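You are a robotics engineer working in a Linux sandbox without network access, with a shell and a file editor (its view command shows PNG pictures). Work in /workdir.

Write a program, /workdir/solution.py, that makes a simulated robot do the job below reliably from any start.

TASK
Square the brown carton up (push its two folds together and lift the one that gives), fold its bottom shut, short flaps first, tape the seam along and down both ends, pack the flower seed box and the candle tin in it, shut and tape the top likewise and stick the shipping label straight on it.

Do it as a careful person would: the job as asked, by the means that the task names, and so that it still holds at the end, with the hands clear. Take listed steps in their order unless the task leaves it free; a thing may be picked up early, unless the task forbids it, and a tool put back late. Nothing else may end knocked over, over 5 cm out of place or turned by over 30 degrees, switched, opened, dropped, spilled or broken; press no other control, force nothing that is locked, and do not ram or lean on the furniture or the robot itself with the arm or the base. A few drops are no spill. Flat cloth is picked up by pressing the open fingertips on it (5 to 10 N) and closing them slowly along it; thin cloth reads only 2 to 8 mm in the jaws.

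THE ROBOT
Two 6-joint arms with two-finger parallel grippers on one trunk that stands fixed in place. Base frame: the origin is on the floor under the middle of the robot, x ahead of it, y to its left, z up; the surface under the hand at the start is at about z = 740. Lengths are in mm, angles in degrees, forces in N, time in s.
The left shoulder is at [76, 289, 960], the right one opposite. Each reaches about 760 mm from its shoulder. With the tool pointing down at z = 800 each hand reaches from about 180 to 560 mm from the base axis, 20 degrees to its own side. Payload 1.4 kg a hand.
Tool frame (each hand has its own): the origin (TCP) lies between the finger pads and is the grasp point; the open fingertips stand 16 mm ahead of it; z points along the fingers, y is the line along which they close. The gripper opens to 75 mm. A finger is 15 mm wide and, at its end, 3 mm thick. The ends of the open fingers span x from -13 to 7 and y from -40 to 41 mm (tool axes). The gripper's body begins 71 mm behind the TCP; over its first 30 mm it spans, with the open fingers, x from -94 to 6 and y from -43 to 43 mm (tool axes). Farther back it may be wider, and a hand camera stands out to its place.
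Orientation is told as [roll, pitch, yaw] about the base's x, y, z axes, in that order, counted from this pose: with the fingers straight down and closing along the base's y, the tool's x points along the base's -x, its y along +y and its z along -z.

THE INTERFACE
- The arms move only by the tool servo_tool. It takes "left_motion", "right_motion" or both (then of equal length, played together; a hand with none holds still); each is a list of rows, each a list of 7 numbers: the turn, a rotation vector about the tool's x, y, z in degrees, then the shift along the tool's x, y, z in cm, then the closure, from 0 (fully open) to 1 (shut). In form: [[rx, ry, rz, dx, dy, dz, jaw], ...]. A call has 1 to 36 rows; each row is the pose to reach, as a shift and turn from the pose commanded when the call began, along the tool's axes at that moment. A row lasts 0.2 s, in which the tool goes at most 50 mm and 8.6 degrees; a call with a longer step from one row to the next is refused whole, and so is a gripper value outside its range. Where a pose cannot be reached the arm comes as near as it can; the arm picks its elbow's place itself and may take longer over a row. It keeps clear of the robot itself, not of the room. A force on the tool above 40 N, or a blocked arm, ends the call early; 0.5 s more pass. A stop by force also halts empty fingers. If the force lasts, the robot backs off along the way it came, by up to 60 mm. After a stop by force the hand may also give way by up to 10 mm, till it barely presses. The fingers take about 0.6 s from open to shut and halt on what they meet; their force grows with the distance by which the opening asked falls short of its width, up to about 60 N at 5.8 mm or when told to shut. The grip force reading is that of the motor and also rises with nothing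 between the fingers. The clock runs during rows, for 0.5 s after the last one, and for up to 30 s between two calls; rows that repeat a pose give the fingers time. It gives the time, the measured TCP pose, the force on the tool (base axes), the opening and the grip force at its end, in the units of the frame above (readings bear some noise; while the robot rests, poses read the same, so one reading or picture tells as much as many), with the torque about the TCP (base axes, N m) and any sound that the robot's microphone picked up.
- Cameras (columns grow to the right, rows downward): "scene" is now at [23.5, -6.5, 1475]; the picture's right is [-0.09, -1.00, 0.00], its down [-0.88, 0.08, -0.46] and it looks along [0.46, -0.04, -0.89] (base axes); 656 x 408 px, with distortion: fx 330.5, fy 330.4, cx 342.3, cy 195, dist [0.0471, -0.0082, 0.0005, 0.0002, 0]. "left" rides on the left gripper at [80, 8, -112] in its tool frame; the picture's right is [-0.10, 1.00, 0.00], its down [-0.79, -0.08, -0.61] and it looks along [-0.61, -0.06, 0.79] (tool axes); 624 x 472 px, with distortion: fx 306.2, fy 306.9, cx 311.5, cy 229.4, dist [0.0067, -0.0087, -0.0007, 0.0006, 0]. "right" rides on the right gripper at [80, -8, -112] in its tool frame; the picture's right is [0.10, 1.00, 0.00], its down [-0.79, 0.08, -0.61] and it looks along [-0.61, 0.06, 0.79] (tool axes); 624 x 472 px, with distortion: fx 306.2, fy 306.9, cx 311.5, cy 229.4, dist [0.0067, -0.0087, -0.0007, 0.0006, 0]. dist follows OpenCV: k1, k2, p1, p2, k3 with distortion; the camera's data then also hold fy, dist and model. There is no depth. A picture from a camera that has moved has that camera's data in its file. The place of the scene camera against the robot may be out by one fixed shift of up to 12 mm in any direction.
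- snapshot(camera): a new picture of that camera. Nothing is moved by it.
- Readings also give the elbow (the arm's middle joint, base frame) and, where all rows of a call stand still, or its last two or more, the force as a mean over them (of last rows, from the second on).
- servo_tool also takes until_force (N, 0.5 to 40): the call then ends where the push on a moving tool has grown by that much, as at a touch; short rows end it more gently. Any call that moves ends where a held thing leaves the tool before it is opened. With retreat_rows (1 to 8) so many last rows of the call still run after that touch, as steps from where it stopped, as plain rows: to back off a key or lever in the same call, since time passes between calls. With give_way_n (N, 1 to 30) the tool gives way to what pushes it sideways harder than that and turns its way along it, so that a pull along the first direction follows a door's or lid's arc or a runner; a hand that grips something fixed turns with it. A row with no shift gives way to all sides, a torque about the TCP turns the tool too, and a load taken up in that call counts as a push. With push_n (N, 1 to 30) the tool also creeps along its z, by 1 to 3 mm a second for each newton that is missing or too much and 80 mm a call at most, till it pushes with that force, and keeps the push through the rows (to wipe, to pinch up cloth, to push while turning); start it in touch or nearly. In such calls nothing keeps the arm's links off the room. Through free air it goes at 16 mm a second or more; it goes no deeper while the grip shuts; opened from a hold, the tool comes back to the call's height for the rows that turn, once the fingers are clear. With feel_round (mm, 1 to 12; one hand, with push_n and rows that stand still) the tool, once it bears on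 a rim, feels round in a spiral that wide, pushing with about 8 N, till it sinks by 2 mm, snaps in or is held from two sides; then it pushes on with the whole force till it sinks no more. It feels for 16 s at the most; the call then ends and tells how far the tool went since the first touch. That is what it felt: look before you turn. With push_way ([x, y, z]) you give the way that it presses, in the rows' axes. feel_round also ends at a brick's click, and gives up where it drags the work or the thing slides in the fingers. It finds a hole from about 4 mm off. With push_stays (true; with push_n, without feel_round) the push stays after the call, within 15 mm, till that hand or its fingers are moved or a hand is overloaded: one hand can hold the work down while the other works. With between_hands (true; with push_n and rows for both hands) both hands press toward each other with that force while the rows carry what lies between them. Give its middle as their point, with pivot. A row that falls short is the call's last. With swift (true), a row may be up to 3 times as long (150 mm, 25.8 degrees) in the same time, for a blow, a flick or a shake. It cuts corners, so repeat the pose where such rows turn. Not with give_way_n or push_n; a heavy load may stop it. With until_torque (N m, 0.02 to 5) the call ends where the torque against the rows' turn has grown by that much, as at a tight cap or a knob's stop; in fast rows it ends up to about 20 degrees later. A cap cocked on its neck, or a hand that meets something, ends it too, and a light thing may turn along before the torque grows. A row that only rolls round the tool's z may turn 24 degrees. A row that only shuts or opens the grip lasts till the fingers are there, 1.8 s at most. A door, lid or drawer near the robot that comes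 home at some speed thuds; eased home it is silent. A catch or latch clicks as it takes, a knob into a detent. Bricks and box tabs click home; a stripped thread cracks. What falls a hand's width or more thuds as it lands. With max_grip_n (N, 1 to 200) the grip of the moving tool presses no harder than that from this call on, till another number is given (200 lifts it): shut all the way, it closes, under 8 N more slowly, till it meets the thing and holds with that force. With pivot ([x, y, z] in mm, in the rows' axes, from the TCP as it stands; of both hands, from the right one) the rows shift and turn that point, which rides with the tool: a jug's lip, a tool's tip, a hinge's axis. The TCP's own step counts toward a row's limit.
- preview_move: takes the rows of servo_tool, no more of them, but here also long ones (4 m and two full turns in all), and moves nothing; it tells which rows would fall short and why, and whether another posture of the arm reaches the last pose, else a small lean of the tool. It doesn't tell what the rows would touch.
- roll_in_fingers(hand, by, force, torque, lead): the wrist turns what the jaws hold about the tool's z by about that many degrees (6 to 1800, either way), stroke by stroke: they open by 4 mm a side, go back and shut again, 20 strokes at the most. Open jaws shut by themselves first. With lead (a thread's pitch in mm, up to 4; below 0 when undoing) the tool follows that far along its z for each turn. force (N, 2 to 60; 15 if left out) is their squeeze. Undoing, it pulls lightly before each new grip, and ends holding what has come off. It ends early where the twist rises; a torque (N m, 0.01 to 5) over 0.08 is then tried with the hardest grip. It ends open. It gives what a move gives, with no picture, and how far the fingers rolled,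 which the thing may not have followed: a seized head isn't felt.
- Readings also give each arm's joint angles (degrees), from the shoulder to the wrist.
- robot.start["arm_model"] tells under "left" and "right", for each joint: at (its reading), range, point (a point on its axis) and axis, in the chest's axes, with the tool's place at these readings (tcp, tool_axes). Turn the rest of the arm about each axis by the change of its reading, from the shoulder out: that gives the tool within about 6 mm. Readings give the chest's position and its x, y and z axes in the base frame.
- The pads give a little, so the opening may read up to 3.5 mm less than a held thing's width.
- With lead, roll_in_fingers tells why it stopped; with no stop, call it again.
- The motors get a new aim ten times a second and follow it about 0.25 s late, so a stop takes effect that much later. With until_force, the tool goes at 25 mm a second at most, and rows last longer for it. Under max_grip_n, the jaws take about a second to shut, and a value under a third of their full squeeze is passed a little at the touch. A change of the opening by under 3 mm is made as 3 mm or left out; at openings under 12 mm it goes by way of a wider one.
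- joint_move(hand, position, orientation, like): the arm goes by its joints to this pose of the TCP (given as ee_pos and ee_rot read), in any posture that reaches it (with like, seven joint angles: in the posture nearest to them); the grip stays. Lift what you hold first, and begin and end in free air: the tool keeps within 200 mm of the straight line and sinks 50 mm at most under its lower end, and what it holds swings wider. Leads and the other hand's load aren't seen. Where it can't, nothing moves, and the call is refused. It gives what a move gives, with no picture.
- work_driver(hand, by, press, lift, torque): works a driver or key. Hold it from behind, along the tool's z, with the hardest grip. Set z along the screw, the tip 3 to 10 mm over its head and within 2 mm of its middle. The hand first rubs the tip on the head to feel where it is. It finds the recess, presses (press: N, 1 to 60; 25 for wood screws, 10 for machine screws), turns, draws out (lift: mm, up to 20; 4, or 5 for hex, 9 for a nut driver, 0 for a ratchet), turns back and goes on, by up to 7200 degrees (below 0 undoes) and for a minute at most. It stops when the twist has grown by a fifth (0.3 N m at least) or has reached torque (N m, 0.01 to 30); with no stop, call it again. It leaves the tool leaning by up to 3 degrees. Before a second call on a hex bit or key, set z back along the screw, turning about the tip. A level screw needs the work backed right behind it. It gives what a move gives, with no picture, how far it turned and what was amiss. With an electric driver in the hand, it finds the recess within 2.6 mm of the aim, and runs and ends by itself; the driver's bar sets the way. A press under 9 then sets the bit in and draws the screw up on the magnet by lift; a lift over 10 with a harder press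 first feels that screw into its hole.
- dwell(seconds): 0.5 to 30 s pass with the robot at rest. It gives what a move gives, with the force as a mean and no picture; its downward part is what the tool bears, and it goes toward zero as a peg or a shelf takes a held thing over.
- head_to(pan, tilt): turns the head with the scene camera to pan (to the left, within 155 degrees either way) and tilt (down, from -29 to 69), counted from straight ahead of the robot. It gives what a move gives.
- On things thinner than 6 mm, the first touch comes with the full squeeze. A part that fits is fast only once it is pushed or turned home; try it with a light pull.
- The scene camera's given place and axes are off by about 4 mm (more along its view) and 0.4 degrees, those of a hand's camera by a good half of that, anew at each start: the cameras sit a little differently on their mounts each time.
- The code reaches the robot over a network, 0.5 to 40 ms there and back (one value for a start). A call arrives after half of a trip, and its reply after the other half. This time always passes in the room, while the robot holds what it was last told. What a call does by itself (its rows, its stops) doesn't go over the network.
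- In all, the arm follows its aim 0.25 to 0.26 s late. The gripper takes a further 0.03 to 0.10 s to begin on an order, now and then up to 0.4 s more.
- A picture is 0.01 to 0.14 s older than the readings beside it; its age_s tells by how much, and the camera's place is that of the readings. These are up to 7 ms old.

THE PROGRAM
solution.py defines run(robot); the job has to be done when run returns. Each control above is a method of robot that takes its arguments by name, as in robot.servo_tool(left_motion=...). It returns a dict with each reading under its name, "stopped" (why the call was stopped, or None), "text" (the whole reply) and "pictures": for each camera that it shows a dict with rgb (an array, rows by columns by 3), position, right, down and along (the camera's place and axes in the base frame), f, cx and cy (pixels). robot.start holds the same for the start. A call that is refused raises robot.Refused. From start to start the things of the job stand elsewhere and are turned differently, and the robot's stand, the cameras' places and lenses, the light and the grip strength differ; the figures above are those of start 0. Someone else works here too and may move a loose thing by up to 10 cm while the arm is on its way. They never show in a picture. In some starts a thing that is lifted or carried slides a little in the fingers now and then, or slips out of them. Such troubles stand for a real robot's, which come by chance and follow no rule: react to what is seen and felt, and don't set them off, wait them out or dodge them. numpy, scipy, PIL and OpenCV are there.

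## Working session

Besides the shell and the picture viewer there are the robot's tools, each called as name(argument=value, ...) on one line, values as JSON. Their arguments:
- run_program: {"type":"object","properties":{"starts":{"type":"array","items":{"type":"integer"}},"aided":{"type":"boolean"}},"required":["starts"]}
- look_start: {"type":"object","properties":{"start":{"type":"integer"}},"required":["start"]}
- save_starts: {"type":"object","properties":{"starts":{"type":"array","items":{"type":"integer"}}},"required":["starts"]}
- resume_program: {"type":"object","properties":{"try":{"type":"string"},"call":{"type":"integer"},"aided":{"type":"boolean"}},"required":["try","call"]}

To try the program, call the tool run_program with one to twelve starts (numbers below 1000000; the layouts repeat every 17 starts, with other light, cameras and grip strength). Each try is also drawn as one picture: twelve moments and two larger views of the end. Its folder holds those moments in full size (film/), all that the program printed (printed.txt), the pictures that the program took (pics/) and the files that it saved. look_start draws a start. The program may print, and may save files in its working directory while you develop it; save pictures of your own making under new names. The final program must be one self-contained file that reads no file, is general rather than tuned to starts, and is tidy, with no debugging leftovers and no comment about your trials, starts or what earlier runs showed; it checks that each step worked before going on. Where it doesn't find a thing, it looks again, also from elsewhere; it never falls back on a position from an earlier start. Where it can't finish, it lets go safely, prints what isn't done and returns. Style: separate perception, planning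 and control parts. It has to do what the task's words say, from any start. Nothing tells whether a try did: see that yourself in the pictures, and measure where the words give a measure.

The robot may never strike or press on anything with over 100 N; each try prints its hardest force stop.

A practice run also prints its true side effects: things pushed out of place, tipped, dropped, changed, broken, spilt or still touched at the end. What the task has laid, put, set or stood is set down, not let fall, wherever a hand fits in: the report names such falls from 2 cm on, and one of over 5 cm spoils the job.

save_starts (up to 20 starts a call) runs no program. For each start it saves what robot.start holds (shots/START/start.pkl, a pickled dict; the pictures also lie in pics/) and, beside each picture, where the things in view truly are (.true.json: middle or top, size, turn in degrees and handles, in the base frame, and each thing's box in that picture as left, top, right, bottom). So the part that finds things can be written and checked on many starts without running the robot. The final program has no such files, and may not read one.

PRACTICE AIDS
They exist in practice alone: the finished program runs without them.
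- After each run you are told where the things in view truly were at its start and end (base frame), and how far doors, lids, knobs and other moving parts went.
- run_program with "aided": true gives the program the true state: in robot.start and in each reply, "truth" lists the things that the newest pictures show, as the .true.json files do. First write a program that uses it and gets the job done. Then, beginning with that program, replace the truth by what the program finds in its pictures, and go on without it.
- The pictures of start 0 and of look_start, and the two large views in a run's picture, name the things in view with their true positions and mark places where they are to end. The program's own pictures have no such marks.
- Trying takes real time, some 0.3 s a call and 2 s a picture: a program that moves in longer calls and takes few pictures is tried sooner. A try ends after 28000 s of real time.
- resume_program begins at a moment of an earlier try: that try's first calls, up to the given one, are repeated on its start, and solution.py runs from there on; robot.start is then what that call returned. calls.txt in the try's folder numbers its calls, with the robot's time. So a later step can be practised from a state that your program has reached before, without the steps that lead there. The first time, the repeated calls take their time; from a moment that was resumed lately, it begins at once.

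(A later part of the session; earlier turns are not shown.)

```bash
cd /workdir; sed -n 420,882p src/e_job.py | head -c 29500
```

```text
        spots = dict(left=[(-50, 0), (-70, -50), (-85, -100)], right=[(200, 0), (220, 50), (235, 100)])
        styles = list(product(range(3), (65, 58, 50)))
        ease = {hand: np.array([comfort(arm, np.array([drag_pose(arm, frame, spots[hand][i], z, pitch) for frame in (start, goal) for z in (8, 60)]),
                                        hand_balls(0), self.at_table()).min() for i, pitch in styles]).reshape(3, 3)
                for hand, arm in rig.arm.items()}
        worth = {hand: np.minimum(e, 8) - (0, 1, 3) for hand, e in ease.items()}
        i = int(np.argmax(sum(w.max(1) for w in worth.values()) - (0, 0.5, 1)))

        def at(frame, z):
            return {hand: drag_pose(arm, frame, spots[hand][i], z, (65, 58, 50)[worth[hand][i].argmax()]) for hand, arm in rig.arm.items()}

        for hand in HANDS:
            self.go(hand, at(start, 60)[hand], 0)
        rig.move(at(start, 22), 15)
        rig.settle(*HANDS)
        self.confirm()
        rig.move(at(start, 8), rows=4, push=dict(left=-4 * Z, right=-4 * Z))
        beyond = blend(start, goal, 1 + min(12 / np.linalg.norm(goal[:3, 3] - start[:3, 3]), 1.2))
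        near, far = sorted((start, beyond), key=lambda frame: frame[0, 3])
        bend = blend(on_table(near[0, 3], far[1, 3], yaw_of(goal)), near, 0.25)
        way = [at(frame, 8) for frame in line(start, bend, 10, 2.5) + line(bend, beyond, 10, 2.5)]
        rig.play({hand: [poses[hand] for poses in way] for hand in HANDS})
        rig.press(2, left=0 * Z, right=0 * Z)
        self.carton.frame = goal
        rig.move(at(goal, 70), 20)
        return False

    def square(self):
        """Pushes the two folds together, lifts the one that gives and bends the tube past square, as it springs back."""
        rig = self.rig
        if self.observe('flat', 'lying') == 'lying':
            corner, flat = self.carton.extra[0], self.carton.frame @ spin(-90)
            if corner > 80:
                return True
        elif not self.fetch():
            return False
        else:
            corner, flat = 0.0, self.carton.frame
        styles = list(product((45, 38, 52), (0, 12, 24, -12), (0, -15, -30)))
        options = [[stop_pose(flat, u, z, style) for u, z in ((-132, 60), (-113, 1), (-150, 3))] for style in styles]
        costs = [0.1 * abs(tilt - 45) + 0.05 * abs(heading) + 0.05 * abs(v) for tilt, heading, v in styles]
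        style = styles[best_of(rig.left, options, costs, 0, self.at_table())[0]]
        along = flat[:3, 0]

        def stop(u, z):
            return stop_pose(flat, u, z, style)

        def begin(out):
            return arc_pose(flat, corner - 8, 150, out) if corner else lift_pose(flat, 267 + out / 4, 2 * out - 28)

        self.go('left', stop(-132, 60), 0)
        self.go('right', begin(45), 7)
        rig.move(dict(left=stop(-127, 12), right=begin(20)), 15)
        rig.settle(*HANDS)
        self.confirm()
        rig.move(dict(left=stop(-127, 0), right=begin(20 if corner else 13.5)), 3, push=dict(left=-2 * Z, right=-1 * Z))
        if not corner:
            rig.move(dict(left=stop(-113, 1), right=lift_pose(flat, 264, -1)), rows=6,
                     push=dict(left=6 * along - 4 * Z, right=-6 * along - 2 * Z))
            rig.move(dict(left=stop(-113, 1), right=lift_pose(flat, 264, 10)), rows=4,
                     push=dict(left=self.squeeze * (along - 0.35 * Z), right=-self.squeeze * along))
            self.squeeze = min(self.squeeze + 4, 27)
        for angle, force in ((12, 12), (25, 6), (45, 3), (70, 1), (90, 0)):
            if angle > corner:
                rig.move(dict(left=stop(-113, 1), right=arc_pose(flat, angle, np.interp(angle, (45, 90), (150, 143)))), 10,
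                         push=dict(left=force * along - 4 * Z, right=-force * along))
        rig.move(dict(right=arc_pose(flat, 95, 141, 6)), rows=3, push=dict(right=-4 * Z))
        rig.move(dict(left=stop(-113, 2)), push=dict(left=0 * Z))
        rig.move(dict(left=stop(-150, 3)), 8)
        rig.move(dict(left=[stop(-190, 90), stop(-260, 150)]), 25)
        for angle in (110, 125, 137):
            rig.move(dict(right=arc_pose(flat, angle, 143)), 8, push=dict(right=-4 * Z if angle < 120 else -3 * Z))
        rig.dwell(17)
        rig.move(dict(right=[arc_pose(flat, angle, 143) for angle in (130, 115, 100, 90)]), 10, push=dict(right=-1 * Z))
        rig.move(dict(right=[arc_pose(flat, 80, 170), lift_pose(flat, 200, 200)]), 10, push=dict(right=0 * Z))
        self.state, self.carton.frame = 'lying', flat @ spin(90)
        return False

    def tip_up(self, goal, far, height):
        """Pinches the upper flap and tips the carton onto its far end; the flap stays in the hand."""
        rig = self.rig
        tipping = Tipping(self.carton.frame, goal, far, height)
        self.go('right', flap_ready(tipping.frame, height, 55), 45)
        rig.move(dict(right=flap_ready(tipping.frame, height, 7)))
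        rig.settle('right')
        self.confirm()
        rig.move(dict(right=[flap_ready(tipping.frame, height, 7, 55), tipping.at(0)]), 15)
        if not 1.5 < rig.grip('right', 15) < 7:
            raise Trouble('the flap is not between the fingers')
        rig.play(dict(right=[tipping.at(share) for share in np.linspace(0, 1, 25)[1:]]))
        rig.move(dict(right=shift(0, 0, -20) @ tipping.at(1)), 4)

    def flap_ease(self, hand, poses):
        return comfort(self.rig.arm[hand], poses, hand_balls(35), [*self.tall, *BODY])

    def off_flap(self, hand, grip):
        return grip @ OFF_FLAP[self.flap_ease(hand, grip @ OFF_FLAP).clip(max=12).argmax()]

    def leave_flap(self, hand):
        self.rig.jaws(hand, 25)
        self.rig.move({hand: self.off_flap(hand, self.rig.arm[hand].goal)}, 20)

    def invert(self):
        if self.observe('lying', 'inverted') == 'inverted':
            return True
        self.tip_up(self.places.bottom_across @ spin(90), LONG_TIP, SHORT + CARD / 2)
        self.state, self.carton.frame = 'inverted', self.places.bottom_across
        self.leave_flap('right')
        return False

    # Shutting an end.

    def relocate(self, place):
        """Tells whether the carton is at a place; if not, takes it there by a standing flap."""
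        rig, start = self.rig, self.carton.frame
        if apart(start, facing(place, yaw_of(start))) < 22:
            return True
        turn = wrap(yaw_of(place) - yaw_of(start), 180)
        goals = [pose(place[:3, 3], start[:3, :3] @ rz(a)) for a in (turn, turn - math.copysign(180, turn)) if abs(a) < 120]
        choices = list(product(goals, flap_grips(self.state == 'upright')))
        ways = np.array([[blend(start, goal, share) @ grip for share in np.linspace(0, 1, 7)] for goal, grip in choices])
        ends = ways[:, [0, -1], None] @ OFF_FLAP
        ease = {hand: np.minimum(self.flap_ease(hand, ways).min(1), self.flap_ease(hand, ends).max(2).min(1)) for hand in HANDS}
        hand = max(HANDS, key=lambda hand: ease[hand].max())
        goal, grip = choices[ease[hand].argmax()]
        self.go(hand, self.off_flap(hand, start @ grip), 35)
        rig.settle(hand)
        self.confirm()
        rig.move({hand: start @ grip}, 15)
        if not 1.5 < rig.grip(hand, 15) < 7:
            raise Trouble('the flap is not between the fingers')
        rig.play({hand: [frame @ grip for frame in line(start, goal, 10, 4.5)]})
        self.carton.frame = goal
        self.leave_flap(hand)
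        return False

    def fold(self, short, upright):
        """Folds two facing flaps at once and holds them a while, as the creases set slowly."""
        rig = self.rig
        fold = Folding(self.carton.frame, short, upright)
        R, force = fold.frame[:3, :3], 4.0 if short else 6.0
        for hand in HANDS[::-1]:
            self.go(hand, fold.ready(hand), fold.gap(0))
        rig.settle(*HANDS, tries=1)
        self.confirm()
        rig.move({hand: fold.at(hand, -12) for hand in HANDS})
        rig.settle(*HANDS)
        marks = [a for a in (-12, 0, 10, 20, 35, 50, 65, 90, 115, 140) if a < fold.end - 8] + [fold.end]
        for begin, end in zip(marks, marks[1:]):
            angles = np.linspace(begin, end, int((end - begin) / 5) + 1)[1:]
            push = {hand: R @ (vec(0, -side, -0.3) * force if end == 10 else rx(side * (end - begin)) @ R.T @ rig.arm[hand].push)
                    for hand, side in SIDE.items()}
            rig.play({hand: [fold.at(hand, a) for a in angles] for hand in HANDS}, {hand: fold.gap(angles) for hand in HANDS}, push)
            if end > 0 and rig.insist(*HANDS, most=force + 4) > (22 if end > 150 else 14):
                break
        else:
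            rig.dwell(self.creep if short else 6)
        back = np.linspace(end, min(end, max(end / 2, 70)) - 5, 9)[1:]
        rig.play({hand: [fold.at(hand, a) for a in back] for hand in HANDS}, push=dict(left=0 * Z, right=0 * Z))
        rig.move({hand: fold.ready(hand) for hand in HANDS}, 20)
        return end == fold.end

    def fold_end(self, upright):
        self.observe('upright' if upright else 'inverted')
        across, along = (self.places.top_across, self.places.top_along) if upright else (self.places.bottom_across, self.places.bottom_along)
        if self.flaps[1]:
            return min(self.carton.extra[2:]) > 25
        if not self.flaps[0]:
            if self.relocate(across) and self.fold(True, upright):
                self.flaps = (88, 0, 0)
        elif self.relocate(along):
            self.flaps = (88, 50, 50) if self.fold(False, upright) else (0, 0, 0)
            self.strips = 0
        return False

    def gun_stop(self):
        """The place beside the carton where the gun is turned upright and level again."""
        return on_table(390, self.carton.frame[1, 3] - 250, 0)

    def gun_ease(self, frames):
        return comfort(self.rig.right, shift(0, 0, 35) @ np.array(frames) @ GUN_GRIP, GUN_IN_HAND, [*self.tall, *self.carton_blocks(), *BODY])

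    def gun_way(self):
        """Hand poses that carry the gun level and low from its place toward the carton."""
        frames = np.array([self.gun_home, *line(self.gun_home, self.gun_stop(), 12, 2)])
        ease = self.gun_ease(frames)
        return list(shift(0, 0, 35) @ frames[:1 + np.argmax(np.r_[ease[1:] < min(ease[0], 6) - 1, True])] @ GUN_GRIP)

    def handy_near(self, gun):
        """The frame next to this one in which the gun is easiest to take."""
        steps = np.array(list(product((-18, 0, 18), (-18, 0, 18), range(-16, 17, 8))), float)
        frames = [on_table(*(place_of(gun) + step)) for step in steps]
        return frames[np.argmax(np.minimum(self.gun_ease(frames), 14) - 0.1 * np.linalg.norm(steps, axis=1))]

    def drag_gun(self, goal):
        """Drags the gun by its handle toward a frame, as far as one grip allows."""
        rig = self.rig
        frames = np.array([shift(0, 0, 80) @ self.gun, self.gun, *line(self.gun, goal, 8, 3)])
        ease = {hand: comfort(arm, frames @ HANDLE_GRIPS[:, None], hand_balls(55), [*self.tall, *self.carton_blocks(), *BODY])
                for hand, arm in rig.arm.items()}
        least = {hand: np.minimum.accumulate(ease[hand].clip(max=14), 1) for hand in HANDS}
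        worth = {hand: least[hand].clip(min=0).mean(1) - 20 * np.abs(HANDLE_GRIPS[:, 2, 1]) for hand in HANDS}
        hand = max(HANDS[::-1], key=lambda hand: worth[hand].max())
        i = worth[hand].argmax()
        grip, way = HANDLE_GRIPS[i], frames[2:][least[hand][i, 2:] > 2]
        if not len(way):
            raise Trouble('the tape gun is out of reach')
        self.grip_gun(hand, grip, 18)
        rig.move({hand: way[-1] @ grip}, 8, 3)
        rig.insist(hand, most=8)
        rig.press(2, **{hand: 0 * Z})
        rig.jaws(hand, 55)
        rig.move({hand: shift(0, 0, 80) @ way[-1] @ grip}, 20)

    def fetch_gun(self):
        """Tells whether the gun lies so that it can be taken for taping; if not, drags it nearer."""
        self.gun = self.find('tape gun', find_gun).frame
        if self.gun_home is None:
            self.gun_home = self.handy_near(self.gun)
        if self.gun_ease(self.gun) > min(self.gun_ease(self.gun_home) - 5, 7):
            return True
        self.drag_gun(self.gun_home)
        return False

    def grip_gun(self, hand, grip, force):
        rig = self.rig
        self.gun = self.approach(hand, 'tape gun', gun_shape, self.gun, shift(0, 0, 80) @ grip, 55)
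        self.descend(hand, 'tape gun', gun_shape, self.gun, grip)
        rig.settle(hand, tries=1)
        if not 12 < rig.grip(hand, force) < 32:
            raise Trouble('the tape gun is not between the fingers')

    def take_gun(self):
        rig = self.rig
        self.grip_gun('right', GUN_GRIP, 200)
        self.holding['right'] = None, GUN_GRIP
        back = inv(GUN_GRIP)
        rig.right.carry(carried_balls(GUN_GRIP, GUN_BALLS), (*apply(back, (20, -5, 28)), 4.3), apply(back, ROLLER))
        rig.move(dict(right=shift(0, 0, 35) @ self.gun @ GUN_GRIP), 7)

    def carry_gun(self, way):
        """Joins a low way at its nearest pose and follows it."""
        rig = self.rig
        first = np.argmin([apart(rig.right.goal, T) for T in way])
        obstacles = [TABLE_TOP, *self.tall, *feeder_blocks(self.feeder), *self.carton_blocks()]
        rig.travel('right', way[first], obstacles, gentle=True)
        rig.play(dict(right=way[first:]))

    def put_gun_back(self):
        rig = self.rig
        goal = self.gun_home @ GUN_GRIP
        self.carry_gun(self.gun_way()[::-1])
        rig.settle('right')
        rig.move(dict(right=shift(0, 0, -1) @ goal), 5)
        rig.right.carry()
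        rig.move(dict(right=goal), rows=2)
        self.release('right', 45)
        self.gun = self.gun_home
        rig.move(dict(right=shift(0, 0, 80) @ goal), 20)

    def tape_end(self, upright):
        self.observe('upright' if upright else 'inverted')
        carton, empty = facing(self.carton.frame, 0), self.overview()
        laid = tape_length(empty, carton, SHUT_TOP[upright]) if self.strips and min(self.carton.extra[2:]) > 65 else 0
        if not self.fetch_gun():
            return False
        if laid > LONG + 35 and apart(self.gun, self.gun_home) < 25:
            return True
        if self.strips > 3:
            raise Trouble('the tape does not hold')
        self.take_gun()
        if laid <= LONG + 35:
            self.carry_gun(self.gun_way())
            taping = Taping(self.rig, carton, upright, [LOW_THINGS, *self.tall], laid)
            taping.start(empty)
            self.confirm()
            self.strips += 1
            self.flaps = (88, 75, 75)
            taping.lay(NEAR_SLOPE - 4 * (laid > LONG))
            self.flaps = (88, 90, 90)
        self.put_gun_back()
        return False

    # Turning the carton over.

    def clasp(self, carton, z, tilt):
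        """Takes the carton's near end between a pad of each hand."""
        rig = self.rig
        for hand in HANDS[::-1]:
            self.go(hand, pads(carton, -88, z + 80, 55, 18)[hand], OPENING)
        rig.move(pads(carton, -88, z, tilt, 12), 15)
        rig.settle(*HANDS)
        self.confirm()
        rig.move(pads(carton, -88, z, tilt, -2), rows=3)
        rig.move(pads(carton, -88, z, tilt), rows=4, push={hand: -4 * side * carton[:3, 1] for hand, side in SIDE.items()})

    def unclasp(self, carton, x, z, tilt):
        self.rig.move(pads(carton, x, z, tilt, 3), rows=4, push=dict(left=0 * Z, right=0 * Z))
        self.rig.move(pads(carton, x, z + 7, tilt, 15), 10)
        self.rig.move(pads(carton, x - 10, z + 62, min(tilt, 70), 30), 20)

    def slide(self, goal):
        """Slides the shut carton over the table."""
        start = facing(self.carton.frame, 0)
        self.clasp(start, 60, 50)
        way = [pads(frame, -88, 60, 50) for frame in line(start, goal, 8, 3)]
        self.rig.play({hand: [poses[hand] for poses in way] for hand in HANDS})
        self.carton.frame = goal
        self.unclasp(goal, -88, 60, 50)

    def tumble(self):
        """Lifts the carton by one end, so that it swings onto the other."""
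        carton = facing(self.carton.frame, 0)
        self.clasp(carton, 115, 35)
        for where in TUMBLE:
            self.rig.move(pads(carton, *where), 8, 3)
        self.state, self.carton.frame = 'tumbled', carton @ shift(35, 0, 0)
        self.unclasp(carton, 25, 198, 80)

    def turn_over(self):
        self.flaps = (0, 0, 0) if self.state == 'upright' else self.flaps
        state = self.observe(*dict(inverted=('inverted',), tumbled=('tumbled', 'inverted'), upright=('upright', 'tumbled'))[self.state])
        if state == 'inverted':
            self.tumble()
        elif state == 'tumbled':
            middle, place = self.places.bottom_along, self.places.top_across
            self.tip_up(middle, CLOSED_END, LONG + CARD / 2)
            grip = inv(middle) @ self.rig.right.goal
            self.state, self.carton.frame = 'upright', place
            self.rig.play(dict(right=[frame @ grip for frame in line(middle, place, 10, 4.5)]))
            self.leave_flap('right')
        return state == 'upright'

    # The label.

    def room_for_label(self):
        """The nearest place for the carton at which it is not in the way of the hand that takes the label."""
        carton = facing(self.carton.frame, 0)

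        def worth(aside):
            frame = shift(0, aside, 0) @ carton
            ease = min(plan_label(self.rig.arm, self.feeder, shift(0, short, 0) @ frame, self.tall)[0] for short in (0, -20 * np.sign(aside)))
            room = min(block.distance(apply(frame, patch((-115, -80), (115, 80)))).min() for block in self.fixtures())
            return ease + min(room - 15, 0) - 0.01 * abs(aside) - 6 * bool(aside)

        return shift(0, max((0, *range(-150, -29, 20), *range(30, 151, 20)), key=worth), 0) @ carton

    def take_label(self):
        """Pinches the label where it overhangs its feeder and peels it off."""
        rig = self.rig
        self.feeder = self.find('shipping label', find_feeder).frame
        place = self.room_for_label()
        if apart(place, self.carton.frame, 0) > 1:
            return self.slide(place)
        _, hand, style = plan_label(rig.arm, self.feeder, place, self.tall)
        self.feeder = self.approach(hand, 'shipping label', feeder_shape, self.feeder, label_pose(BASE, -90, FEEDER_TOP + 75, 45, style), 26)
        edge = find_label(rig.look(hand), self.feeder) @ shift(-57, 0, FEEDER_TOP)
        rig.move({hand: [label_pose(edge, -35, 30, 34, style), label_pose(edge, -24, 7, 30, style)]}, 20)
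        rig.settle(hand)
        rig.move({hand: label_pose(edge, 0, 5, 27, style)}, 8)
        if rig.grip(hand, 15) > 3.5:
            rig.jaws(hand, 26)
            rig.move({hand: label_pose(edge, -30, 7, 30, style)}, 8)
            raise Trouble('the fingers hold more than the label')
        rig.move({hand: [label_pose(edge, x, z, 30, style) for x, z in PEEL]}, 6)
        rig.arm[hand].carry(np.array([(0, 0, 60, 45.0)]))
        self.label_hand = hand, style
        self.rest[hand] = label_pose(on_table(420, place[1, 3] + 330 * SIDE[hand], 0), 0, 240, 30, style)

    def lay_label(self):
        """Lowers the hanging label onto the top; the other hand pins it while the first lets go, then dabs it down."""
        rig = self.rig
        hand, style = self.label_hand
        other, spot = OTHER[hand], label_spot(self.carton.frame, hand)
        over = spot @ shift(-49, 0, 0)

        def dab(x, y, z):
            return fingertip(spot, (x, y, z), dipped(70 * SIDE[hand], 62))

        def press(x, y):
            rig.move({other: [dab(x, y, 20), dab(x, y, 0)]}, 10)
            rig.press(**{other: -5 * Z})

        def lift():
            rig.press(2, **{other: 0 * Z})
            rig.move({other: shift(0, 0, 20) @ rig.arm[other].goal}, 12)

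        self.go(hand, label_pose(over, 0, 95, 30, style), gentle=True)
        rig.settle(hand)
        self.confirm()
        rig.move({hand: label_pose(over, 0, 17, 30, style)}, 6)
        rig.arm[hand].carry()
        self.rest, self.label_hand = dict(PARK), None
        rig.travel(other, dab(35, 0, 40), self.in_transit(), 0)
        rig.settle(other)
        press(35, 0)
        rig.jaws(hand, 14)
        rig.move({hand: [label_pose(over, x, z, 30, style) for x, z in ((-10, 16), (-20, 15), (-35, 18))]}, 5)
        rig.move({hand: shift(-10, 60 * SIDE[hand], 35) @ rig.arm[hand].goal}, 12)
        self.park(hand)
        for x, y in ((10, 0), (-15, 0), (-42, 22), (-42, -22), (45, -22), (45, 22)):
            lift()
            press(x, y)
        lift()

    def label(self):
        self.observe('upright')
        carton = facing(self.carton.frame, 0)
        stuck = search(self.overview(), label_shape(SHUT_TOP[True]), [carton @ shift(x, y, 0) for x in range(-40, 41, 10) for y in range(-50, 51, 10)])
        x, y, yaw = place_of(inv(carton) @ stuck.frame)
        if stuck.quality > 0.5 and abs(x) < 70 and abs(y) < 60:
            if abs(wrap(yaw, 180)) > 8:
                print('the label is not straight')
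            return True
        self.lay_label() if self.label_hand else self.take_label()
        return False

    # Getting out of trouble.

    def withdraw(self):
        """Lifts the hands clear of the work and sets down what they hold."""
        rig = self.rig
        for hand, arm in rig.arm.items():
            if hand in self.holding and (arm.width < 8 or not arm.gripping):
                self.release(hand, OPENING)
            if apart(arm.pose, self.rest[hand]) > 60:
                arm.goal, arm.push = arm.pose, np.zeros(3)
                keep = hand in self.holding or self.rest[hand] is not PARK[hand]
                rig.move({hand: arm.pose}, rows=4, gaps=None if keep else {hand: max(arm.gap, min(arm.width + 12, OPENING))})
                rig.move({hand: shift(0, 0, 50) @ arm.goal @ shift(0, 0, -30)}, 15)
        for hand, (item, _) in list(self.holding.items()):
            self.put_down(hand) if item else self.put_gun_back()
        self.view = None
        self.park()

    def attempt(self, step):
        troubles = 0
        for _ in range(9):
            try:
                if step():
                    return True
            except Trouble as trouble:
                print('trouble:', trouble)
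                troubles += 1
                for _ in range(3):
                    try:
                        self.withdraw()
                        break
                    except Trouble as more:
                        print('trouble:', more)
                if troubles > 4:
                    break
        return False


def run(robot):
    job = Job(robot)
    steps = job.steps()
    for i, (_, step) in enumerate(steps):
        if not job.attempt(step):
            print('not done:', '; '.join(name for name, _ in steps[i:]))
            return
    print('done')
```

```bash
cd /workdir; cat src/c_planning.py
```

```text
# ======================================================================================== planning

FINGER = ((16, -4, 3), (0, -20, 7), (-18, -40, 13), (-35, -60, 19), (-55, -80, 26), (-72, -90, 28))
NOTHING = np.zeros((0, 4))
SHUT_TOP = {False: LONG_TIP + CLOSED_END, True: 2 * CLOSED_END + 1}


def hand_balls(gap):
    """Balls (x, y, z, radius) in the tool frame that cover the hand."""
    balls = []
    for (z, back, thick), side in product(FINGER, (-1, 1)):
        balls += [(x, side * (gap + thick) / 2, z - 1, 1) for x in np.linspace(back, 6, 2 - back // 35)[1:-1]]
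        balls += [(x, side * (gap / 2 + t), z - 1, 1) for x in (back, 6) for t in (0, thick)]
    balls += [(x, y, z, 2) for x in (-92, -44, 4) for y in (-41, 0, 41) for z in (-74, -92)]
    balls += [(-44, 0, z, 33) for z in (-110, -140)]
    balls += [(x, 0, -115, 10) for x in (5, 25, 45, 65)] + [(88, y, -116, 17) for y in (-6, 6)]
    return np.array(balls, float)


def arm_balls(model, q, balls):
    """Centres and radii of the balls that cover a tool and, last, its arm, for joint angles (..., 6)."""
    T, joints = model.chain(q)
    tool = np.einsum('...ij,nj->...ni', T[..., :3, :3], balls[:, :3]) + T[..., None, :3, 3]
    weights, radii = [], []
    for link, shares, radius in ((0, (0.4, 0.7, 1), 55), (1, (0.25, 0.5, 0.75, 1), 45), (2, (0.5, 1), 42)):
        weights += [np.eye(4)[link] * (1 - s) + np.eye(4)[link + 1] * s for s in shares]
        radii += [radius] * len(shares)
    return np.concatenate([tool, np.array(weights) @ joints], -2), np.r_[balls[:, 3], radii]


def arm_solids(model, q, gap, carried, own):
    """Convex solids that cover what a camera sees of an arm; own tells that it is this hand's camera."""
    T, joints = model.chain(q)
    solids = [np.array([(x, side * (gap / 2 + t), z + 2) for z, back, thick in FINGER for x in (back - 2, 9) for t in (-2, thick + 2)])
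              for side in (-1, 1)]
    solids.append(corners((-97, -max(46, gap / 2 + 31), -95), (9, max(46, gap / 2 + 31), -68)))
    if own:
        return [apply(T, solid) for solid in solids]
    solids += [corners((-80, -36, -170), (-8, 36, -92)), corners((0, -24, -134), (106, 24, -98))]
    solids += [corners(ball[:3] - ball[3], ball[:3] + ball[3]) for ball in carried]
    cube = corners((-42,) * 3, (42,) * 3)
    return [apply(T, solid) for solid in solids] + [np.vstack([a + cube, b + cube]) for a, b in zip(joints, joints[1:])]


class Block:
    """A box-shaped obstacle between two corners given in its frame."""

    def __init__(self, frame, low, high, tool_only=False):
        self.back = inv(frame @ shift(*(vec(*low) + vec(*high)) / 2))
        self.half = np.abs(vec(*high) - vec(*low)) / 2
        self.tool_only = tool_only

    def distance(self, points):
        d = np.abs(apply(self.back, points)) - self.half
        return np.linalg.norm(np.maximum(d, 0), axis=-1) + np.minimum(d.max(-1), 0)


class OtherArm:
    """An arm as an obstacle for the other one."""
    tool_only = False

    def __init__(self, model, q, gap, carried):
        balls = [(x, side * (gap / 2 + y), z, r) for side in (-1, 1)
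                 for x, y, z, r in ((-3, 2, 4, 14), (-15, 5, -25, 25), (-55, 8, -62, 36), (-15, 8, -65, 32))]
        balls += [(-44, 0, -105, 45), (-44, 0, -140, 36), (20, 0, -115, 14), (50, 0, -115, 14), (88, 0, -116, 25), *carried]
        self.centres, self.radii = arm_balls(model, q, np.array(balls, float))

    def distance(self, points):
        square = (points ** 2).sum(-1)[..., None] - 2 * points @ self.centres.T + (self.centres ** 2).sum(-1)
        return (np.sqrt(np.maximum(square, 0)) - self.radii).min(-1)


BODY = [Block(BASE, (-150, -1000, 0), (148, 1000, 934), True), Block(BASE, (-100, -80, 900), (60, 80, 1550))]
TABLE_TOP = Block(BASE, (150, -1000, 600), (1000, 1000, TABLE))
LOW_THINGS = Block(BASE, (150, -1000, 600), (1000, 1000, TABLE + 85))


def poster_blocks(frame):
    """The leaning poster and the parcels at the back of the table."""
    return [Block(frame @ pose((0, 0, 0), ry(28)), (0, -220, 0), (300, 220, 320)),
            Block(BASE, (frame[0, 3] + 120, -1000, 0), (1200, 1000, TABLE + 200))]


def wall_block(edge):
    """The wall that may stand beyond the table's left edge."""
    return Block(BASE, (-500, edge + 60, 0), (1500, edge + 500, 2000))


def feeder_blocks(frame):
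    return [Block(frame, (-33, -60, 0), (85, 60, FEEDER_TOP)), Block(frame, (-57, -38, FEEDER_TOP - 3), (0, 38, FEEDER_TOP + 1))]


def roll_blocks(frame):
    return [Block(frame @ spin(turn), (-53, -15, 0), (53, 15, 55)) for turn in range(0, 180, 30)]


def gun_blocks(frame):
    return [Block(frame, (-153, -27, 0), (-25, -6, 42)), Block(frame, (70, -63, 0), (153, 0, 56)), *roll_blocks(frame @ shift(39, 8, 0))]


def carton_block(frame, height):
    return Block(frame, (-115, -80, 0), (115, 80, height))


def clearances(model, q, balls, obstacles):
    """Distance of an arm from each obstacle (last axis), for joint angles (..., 6)."""
    centres, radii = arm_balls(model, q, balls)
    counts = [len(balls) if o.tool_only else None for o in obstacles]
    return np.stack([(o.distance(centres[..., :n, :]) - radii[:n]).min(-1) for o, n in zip(obstacles, counts)], -1)


def comfort(arm, poses, balls, obstacles):
    """How well an arm takes poses (..., 4, 4): the least of its joints' margin in degrees and its clearance in mm."""
    q = arm.model.ik(poses)
    unstretched = (q[..., 2] - 15) / 3
    return np.min([arm.model.margin(q - arm.offset), unstretched, clearances(arm.model, q, balls, obstacles).min(-1)], 0)


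def best_of(arm, options, costs, gap, obstacles, enough=10.0):
    """Index and comfort of the best among lists of poses; a cost weighs like a degree or mm of comfort."""
    ease = comfort(arm, np.array(options), hand_balls(gap), obstacles).min(-1)
    best = int(np.argmax(np.minimum(ease, enough) + 2 * np.minimum(ease, 2) - np.asarray(costs, float)))
    return best, ease[best]


def find_route(arm, q0, q1, balls, obstacles, margin):
    """Joint angles of a free way from q0 to q1 and by how much it misses the margin; a cross-entropy search."""
    model = arm.model
    ends = np.minimum(clearances(model, np.array([q0, q1]), balls, obstacles) - 1, margin)
    places = model.fk(np.array([q0, q1]))[:, :3, 3]
    knots = vec(0, 0.12, 0.37, 0.63, 0.88, 1)
    spread = np.array([np.interp(np.linspace(0, 1, 33), knots, w) for w in np.eye(6)]).T
    straight = q0 + knots[:, None] * (q1 - q0)
    low, high = model.lo + arm.offset + 4, model.hi + arm.offset - 4

    def judge(ways):
        q = spread @ ways
        away = np.linalg.norm(model.fk(q)[..., None, :3, 3] - places, axis=-1)
        need = np.minimum((ends + 0.25 * away[..., None]).min(-2), margin)
        short = np.maximum(need - clearances(model, q, balls, obstacles), 0).max(-1)
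        return short.max(-1), np.sqrt((np.diff(ways, axis=-2) ** 2).sum((-1, -2))) + 4 * short.sum(-1) + 10 * short.max(-1)

    best, (miss, _) = straight, judge(straight)
    random = np.random.default_rng(0)
    for width in (12, 25, 40):
        mean, sigma = straight[1:-1], np.full((4, 6), float(width))
        for turn in range(12):
            if miss < 2 and (turn == 0 or turn > 4):
                break
            noise = 0.7 * random.normal(size=(30, 4, 6)) + 0.7 * random.normal(size=(30, 1, 6))
            ways = np.repeat(straight[None], 30, 0)
            ways[:, 1:-1] = np.clip(mean + sigma * noise, low, high)
            ways[0] = best
            misses, costs = judge(ways)
            order = np.argsort(costs)[:6]
            best, miss = ways[order[0]], misses[order[0]]
            mean, sigma = ways[order, 1:-1].mean(0), 0.5 * sigma + 0.5 * ways[order, 1:-1].std(0)
    return best, miss


def rows_along(model, way, step, turn):
    """Tool poses, one a row, along a way given by joint angles."""
    fine = np.concatenate([np.linspace(a, b, 20, endpoint=False) for a, b in zip(way, way[1:])] + [way[-1:]])
    T = model.fk(fine)
    turned = np.degrees(np.linalg.norm(np.diff(T[:, :3, :3], axis=0), axis=(1, 2)) / math.sqrt(2))
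    effort = np.maximum(np.linalg.norm(np.diff(T[:, :3, 3], axis=0), axis=1) / step, turned / turn)
    effort = np.r_[0, np.cumsum(np.maximum(effort, np.abs(np.diff(fine, axis=0)).max(1) / (1.3 * turn)) + 1e-6)]
    shares = np.linspace(0, 1, math.ceil(1.15 * effort[-1]) + 2)[1:]
    marks = effort[-1] * (shares - 0.08 * np.sin(2 * math.pi * shares))
    return list(model.fk(np.column_stack([np.interp(marks, effort, column) for column in fine.T])))


# Poses of the hands for each piece of work, in the frame of the thing that is worked on.

PARK = dict(left=pose((215, 300, 1000), from_rpy((0, -5, 0))), right=pose((200, -520, 990), from_rpy((0, -5, -50))))
CAMERA, SIGHT = vec(80, 0, -112), unit((-0.3, 0, 0.95))


def dipped(heading, pitch, roll=0.0):
    """Tool axes that point along a heading and down by pitch, the camera on the lower side."""
    return rz(heading) @ ry(pitch) @ aim(X, -Z) @ rz(roll)


def fingertip(frame, point, R):
    """The pose that puts the tip of the shut fingers at a point of a frame."""
    return frame @ pose(np.asarray(point, float) - R @ vec(1.5, 0, 15), R)


def pad(frame, point, R, y):
    """The pose that puts the end of the finger pad that stands at y in the tool at a point of a frame."""
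    return frame @ pose(np.asarray(point, float) - R @ vec(1.5, y, 15.5), R)


def heading_from(arm, point):
    return math.degrees(math.atan2(point[1] - arm.model.foot[1], point[0] - arm.model.foot[0]))


def viewing_poses(arm, target, obstacles, count, distances=(250, 400)):
    """Poses, as different as can be, from which a hand's camera looks at a point without the arm being stretched."""
    random = np.random.default_rng(count)
    heading = heading_from(arm, target)
    poses = []
    for turn, pitch, roll, distance in random.uniform((-60, 45, -80, distances[0]), (60, 88, 80, distances[1]), (600, 4)):
        R = dipped(heading + turn, pitch, roll)
        poses.append(pose(target - distance * R @ SIGHT - R @ CAMERA, R))
    poses = np.array(poses)
    q = arm.model.ik(poses)
    ease = np.minimum(arm.model.margin(q), clearances(arm.model, q, hand_balls(OPENING), obstacles).min(-1) / 4)
    ease = np.minimum(ease, q[:, 2] - 50)
    good = np.argsort(-ease)[:max(3 * count, int((ease > 9).sum()))]
    marks = q[good] * (1.5, 1, 1, 0.5, 1, 0.5)
    chosen = [0]
    while len(chosen) < count:
        chosen.append(int(np.linalg.norm(marks[:, None] - marks[chosen], axis=-1).min(1).argmax()))
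    return list(poses[good[sorted(chosen, key=lambda i: marks[i, 0])]])


def drag_pose(arm, flat, spot, height, pitch):
    point = apply(flat, (*spot, height))
    return fingertip(BASE, point, dipped(heading_from(arm, point), pitch))


def stop_pose(flat, u, z, style):
    """The left fingertip as a stop at the fold that stays down."""
    tilt, heading, v = style
    s, c = sincos(tilt)
    return fingertip(flat, (u, v, z), rz(heading) @ aim((s, 0, -c), -Y))


def lift_pose(flat, u, z, tilt=45.0):
    """The right fingertips at the fold that lifts."""
    s, c = sincos(tilt)
    return fingertip(flat, (u, 0, z), aim(rz(-15) @ (-s, 0, -c), rz(-5) @ -Y))


def arc_pose(flat, angle, radius, out=5.0):
    """The right fingertips on the rising wall; past the upright they stand steeper."""
    s, c = sincos(angle)
    return lift_pose(flat, 110 + radius * c + out * s, CARD + radius * s - out * c, min(45, 72 - 0.3 * angle))


def flap_ready(frame, height, lift, depth=96.0):
    """The right hand before the upper flap of a carton whose open end faces the robot."""
    return frame @ pose((-51 - depth, 0, height + lift), ry(24) @ aim(X, -Y))


class Tipping:
    """Tips a carton whose open end faces the robot onto its far end, by the upper flap."""

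    def __init__(self, frame, goal, far, height):
        self.frame, self.far, self.height = frame, far, height
        self.end = goal @ shift(-far - height / 2, 0, 0)

    def at(self, share):
        frame = blend(self.frame, self.end, share)
        hinge = apply(frame @ pose((self.far, 0, 0), ry(90 * share)), (-51 - self.far, 0, self.height))
        R = frame[:3, :3] @ ry(24 + 61 * share)
        return pose(hinge - 51 * R @ X + np.interp(share, (0, 0.3, 0.6), (0, 2, 22)) * Z, R @ aim(X, -Y))


class Folding:
    """Two facing flaps, each pushed by a finger's pad; the frame's y runs across their hinges."""

    def __init__(self, carton, short, upright):
        self.short = short
        self.frame = facing(carton @ spin(90 if short else 0), 0)
        self.half = 110.0 if short else 75.0
        self.hinge = (CLOSED_END if upright else LONG_TIP) + (SHORT_HINGE if short else LONG_HINGE)
        self.end = 158.0 if short else 88.0

    def gap(self, angle):
        return np.interp(angle, (68, 85), (32 if self.short else 26, 10))

    def at(self, hand, angle):
        s, c = sincos(angle)
        side, radius = SIDE[hand], np.interp(angle, (35, 75), (54 if self.short else 60, 48))
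        across = self.half - radius * s + 4 * c - np.interp(angle, (90, 150), (0, 3))
        R = rx(-side * np.interp(angle, (0, 80, 110, 150), (12, 28, 25, 3))) @ dipped(0, 70 if self.short else 58)
        return pad(self.frame, (-8, side * across, self.hinge + radius * c + 4 * s), R, side * self.gap(angle) / 2)

    def ready(self, hand):
        return shift(0, 0, 35) @ self.at(hand, -15)

    def key_poses(self, hand):
        return [self.ready(hand)] + [self.at(hand, a) for a in np.linspace(-12, self.end, 6)]


def flap_grips(upright):
    """Grips from above on the standing long flaps, in the carton's frame."""
    height = (CLOSED_END if upright else LONG_TIP) + LONG_HINGE + 56
    return [pose((0, side * SHORT / 2, height), dipped(heading, pitch))
            for side, heading, pitch in product((-1, 1), (0, 180), (60, 70, 80, 90))]


OFF_FLAP = np.array([pose((0, 0, -38), rx(a) @ ry(b)) @ shift(0, 0, -16) for a, b in ((0, 0), (14, 0), (-14, 0), (0, 20), (0, -20))])


def pads(carton, x, z, tilt, out=0.0):
    """A pad of each hand on a long wall; the other fingers pass before the near end."""
    pitch = ry(np.interp(tilt, (35, 80), (42, 82)))
    return {hand: pad(carton, (x, side * (78.3 + out), z), pitch @ rz(-side * 42) @ aim(X, -Z), side * OPENING / 2)
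            for hand, side in SIDE.items()}


TUMBLE = ((-88, 140, 38), (-88, 180, 48), (-88, 220, 62), (-80, 245, 75), (-20, 235, 80), (25, 210, 80), (25, 197, 80))

GUN_GRIP = pose((-52, -16.5, 22), dipped(0, 55))
HANDLE_GRIPS = np.array([pose((x, -16.5, 24 + abs(roll) / 6), rx(roll) @ dipped(heading, pitch)) for roll in (0, 10, -10, 22, -22)
                         for x, heading, pitch in [*product((-60, -95, -130), (0,), (55, 70, 40, 85)), (-115, 180, 70), (-115, 180, 85)]])
GUN_BALLS = np.array([(x, -16.5, 29, 18) for x in (-140, -115, -90)] + [(105, -30, 29, 32), (141, -51, 15, 16), (141, -51, 43, 16)]
                     + [(39 + 30 * sincos(a)[0], 8 + 30 * sincos(a)[1], 29, 34) for a in range(0, 360, 60)], float)


def carried_balls(grip, balls):
    """Balls given in a thing's frame, in the frame of the tool that holds it with this grip."""
    return np.c_[apply(inv(grip), balls[:, :3]), balls[:, 3]]


GUN_IN_HAND = np.vstack([hand_balls(21), carried_balls(GUN_GRIP, GUN_BALLS)])


def gun_pose(carton, grip, x, z, slope, y=0.0):
    """The gun upright in the plane of the seam, its roller at (x, y, z) and its handle sloping up toward the robot."""
    R = ry(slope) @ rx(90)
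    return carton @ pose(vec(x, y, z) - R @ ROLLER, R) @ grip


def slid_grip(grip, aside):
    """The grip that explains a roller which is that far to the side, half by a shift and half by a turn in the fingers."""
    turn = pose((0, 0, 0), ry(-math.degrees(aside / 2 / (ROLLER[0] - grip[0, 3]))))
    return inv(shift(*grip[:3, 3] + aside / 2 * Z) @ turn @ shift(*-grip[:3, 3])) @ grip


def straddle_pose(carton, x, z, heading=-35.0, pitch=45.0, y=0.0):
    """The open left hand with a fingertip on each long flap."""
    return fingertip(carton, (x, y, z), dipped(heading, pitch))


FAR_SLOPE, NEAR_SLOPE = 70.0, 44.0


def top_slope(x):
    return np.interp(x, (-76, -56, 56, 112), (NEAR_SLOPE + 3, NEAR_SLOPE + 5, FAR_SLOPE - 4, FAR_SLOPE))


def taping_key_poses(carton, upright):
    top = SHUT_TOP[upright]
    right = [(138, top - 50, FAR_SLOPE), (127, top + 16, FAR_SLOPE), (56, top + 9, top_slope(56)), (-56, top + 9, top_slope(-56)),
             (-133, top + 16, NEAR_SLOPE), (-123, top - 58, NEAR_SLOPE), (-135, top - 55, NEAR_SLOPE + 10)]
    return dict(right=[gun_pose(carton, GUN_GRIP, *p) for p in right],
                left=[straddle_pose(carton, -20, top + 70), straddle_pose(carton, -20, top), straddle_pose(carton, 58, top, -65, 40)])


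def reach_in(frame, u, v, z, lean, roll):
    """A hand from above that closes along the frame's y; it leans toward -x, and then toward -y."""
    return frame @ pose((u, v, z), rx(roll) @ ry(-lean) @ aim(-Z, -X))


class Item:
    """A thing to be packed: how it is found and held, and its way into the carton."""

    def __init__(self, name, shape, find, size, headings, force, off_middle, way):
        self.name, self.shape, self.find, self.size = name, shape, find, size
        self.headings, self.force, self.off_middle, self.way = headings, force, off_middle, way
        self.lean = way[-1][3]
        self.frame, self.packed = None, False

    def block(self):
        return Block(self.frame, (-self.size[0] / 2, -self.size[1] / 2, 0), (self.size[0] / 2, self.size[1] / 2, self.size[2]))

    def grips(self, leans, rolls):
        """Grips in the thing's frame, with their lean and roll."""
        return [(reach_in(spin(heading), self.off_middle, 0, 32, lean, roll), lean, roll)
                for heading, lean, roll in product(self.headings, leans, rolls)]

    def balls(self):
        reach = (self.size[0] - self.size[1]) / 2
        return np.array([(x, 0, 21, self.size[1] / 2 + 6) for x in (-reach, 0, reach)])


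def make_items():
    """Both go side by side into the carton's middle, where the short flaps can be bent down past them."""
    box = [(14, 15, 240, 28, 4), (14, 18, 170, 16, 8), (14, 24, 125, 10, 12), (16, 33, 85, 8, 18), (17, 42, 43, 8, 19)]
    tin = [(14, -5, 240, 26, 0), (14, -10, 170, 16, -1), (15, -15, 120, 11, -4), (17, -18, 85, 9, -6), (17, -18, 39, 8, -6)]
    return [Item('flower seed box', box_shape, find_box, (85, 42, 40), (0, 180), 12, 19, box),
            Item('candle tin', tin_shape, find_tin, (55, 55, 42), range(0, 360, 15), 15, 0, tin)]


def above(grip):
    """The pose from which a grip is looked at and made."""
    return shift(0, 0, 25) @ grip @ shift(0, 0, -52)


LABEL_STYLES = list(product((1, -1), (0, 12, -12, 24, -24)))
PEEL = ((-5, 10), (-15, 20), (-30, 40), (-45, 70), (-50, 130))


def label_pose(frame, x, z, pitch, style):
    """A hand that closes up and down, at a point of a frame under the label's near edge."""
    camera_side, swing = style
    return frame @ pose((x, 0, z), ry(pitch) @ rz(swing) @ aim(X, camera_side * Y))


def label_spot(carton, hand):
    """Where the label's middle is to be: on this hand's half of the carton's top."""
    return facing(carton, 0) @ shift(0, 25 * SIDE[hand], SHUT_TOP[True])


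def plan_label(arms, feeder, carton, obstacles):
    """The comfort, the hand and its style with which the label is best taken and laid."""
    edge, plans = feeder @ shift(-57, 0, FEEDER_TOP), []
    for hand, arm in arms.items():
        over = label_spot(carton, hand) @ shift(-49, 0, 0)
        taking = np.array([[label_pose(edge, *p, style) for p in ((-33, 75, 45), (-24, 7, 30), (0, 5, 27), (*PEEL[-1], 30))] for style in LABEL_STYLES])
        laying = np.array([[label_pose(over, x, z, 30, style) for x, z in ((0, 95), (0, 17), (-35, 17))] for style in LABEL_STYLES])
        ease = np.minimum(comfort(arm, taking, hand_balls(26), [*obstacles, *BODY, carton_block(carton, SHUT_TOP[True])]).min(1),
                          comfort(arm, laying, hand_balls(0), [*obstacles, BODY[1], carton_block(carton, SHUT_TOP[True] - 6)]).min(1))
        plans += [(min(e, 12) - 0.1 * abs(style[1]) + SIDE[hand], hand, style) for e, style in zip(ease, LABEL_STYLES)]
    return max(plans)


def choose_place(arms, table, obstacles, preferred, nearer, yaws, footprint, key_poses):
    """The place on the table where the carton has room and both arms reach what is to be done there."""
    steps = np.array(list(product(range(-nearer, 61, 10), range(-80, 81, 10), yaws)), float)
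    frames = np.array([on_table(*(preferred + step)) for step in steps])
    points = np.einsum('fij,nj->fni', frames[:, :3, :3], footprint) + frames[:, None, :3, 3]
    edge = table.from_edge(points)
    inland = np.where(table.room(points) < edge - 6, table.room(points), 99)
    worth = 2 * np.minimum(inland - 22, 0).min(1) + 40 * (np.mean(edge > 0, 1) - 1) - np.linalg.norm(steps * (0.05, 0.04, 0.1), axis=1)
    for hand, poses, balls in key_poses:
        ease = comfort(arms[hand], frames[:, None] @ np.array(poses), balls, obstacles).min(1)
        worth += np.minimum(ease, 8) + 3 * np.minimum(ease, 3)
    return frames[worth.argmax()]


def patch(low, high):
    """Points on the table that fill a rectangle."""
    xs, ys = (np.linspace(a, b, int((b - a) / 25) + 2) for a, b in zip(low, high))
    return np.array([(x, y, 0) for x in xs for y in ys])


class Places:
    """Where the carton is to be for each piece of work."""

    def __init__(self, arms, table, obstacles, items):
        def choose(preferred, yaws, footprint, *key_poses, nearer=60):
            return choose_place(arms, table, obstacles, vec(*preferred), nearer, yaws, footprint, key_poses)

        def folding(yaw, short, upright):
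            fold = Folding(spin(yaw), short, upright)
            return [(hand, [spin(-yaw) @ T for T in fold.key_poses(hand)], hand_balls(30)) for hand in HANDS]

        def taping(upright):
            poses = taping_key_poses(BASE, upright)
            return [('left', poses['left'], hand_balls(OPENING)), ('right', poses['right'], GUN_IN_HAND)]

        carton = patch((-115, -80), (115, 80))
        lifting = [lift_pose(BASE, 280, 0), arc_pose(BASE, 90, 143), arc_pose(BASE, 137, 143)]
        self.flat = choose((405, -115, -90), range(-20, 21, 5), np.vstack([patch((-112, -127), (262, 127)), patch((-150, -20), (295, 20))]),
                           ('right', lifting, hand_balls(7)), ('left', [stop_pose(BASE, -150, 3, (40, 15, -10))], hand_balls(0)), nearer=10)
        self.bottom_across = choose((400, -125, -90), (0,), carton, *folding(-90, True, False))
        self.bottom_along = choose((410, -130, 0), (0,), carton, *folding(0, False, False), *taping(False),
                                   *[(hand, [pads(BASE, *p)[hand] for p in TUMBLE], hand_balls(OPENING)) for hand in HANDS])
        self.top_across = choose((385, -70, -90), (-8, 0, 8), carton, *folding(-90, True, True),
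                                 ('left', [reach_in(BASE, *p) for item in items for p in item.way], hand_balls(50)))
        self.top_along = choose((420, -110, 0), range(0, 21, 4), carton, *folding(0, False, True), *taping(True))
        self.busy_to = max(self.flat[1, 3] + 250, self.top_across[1, 3] + 185)
```

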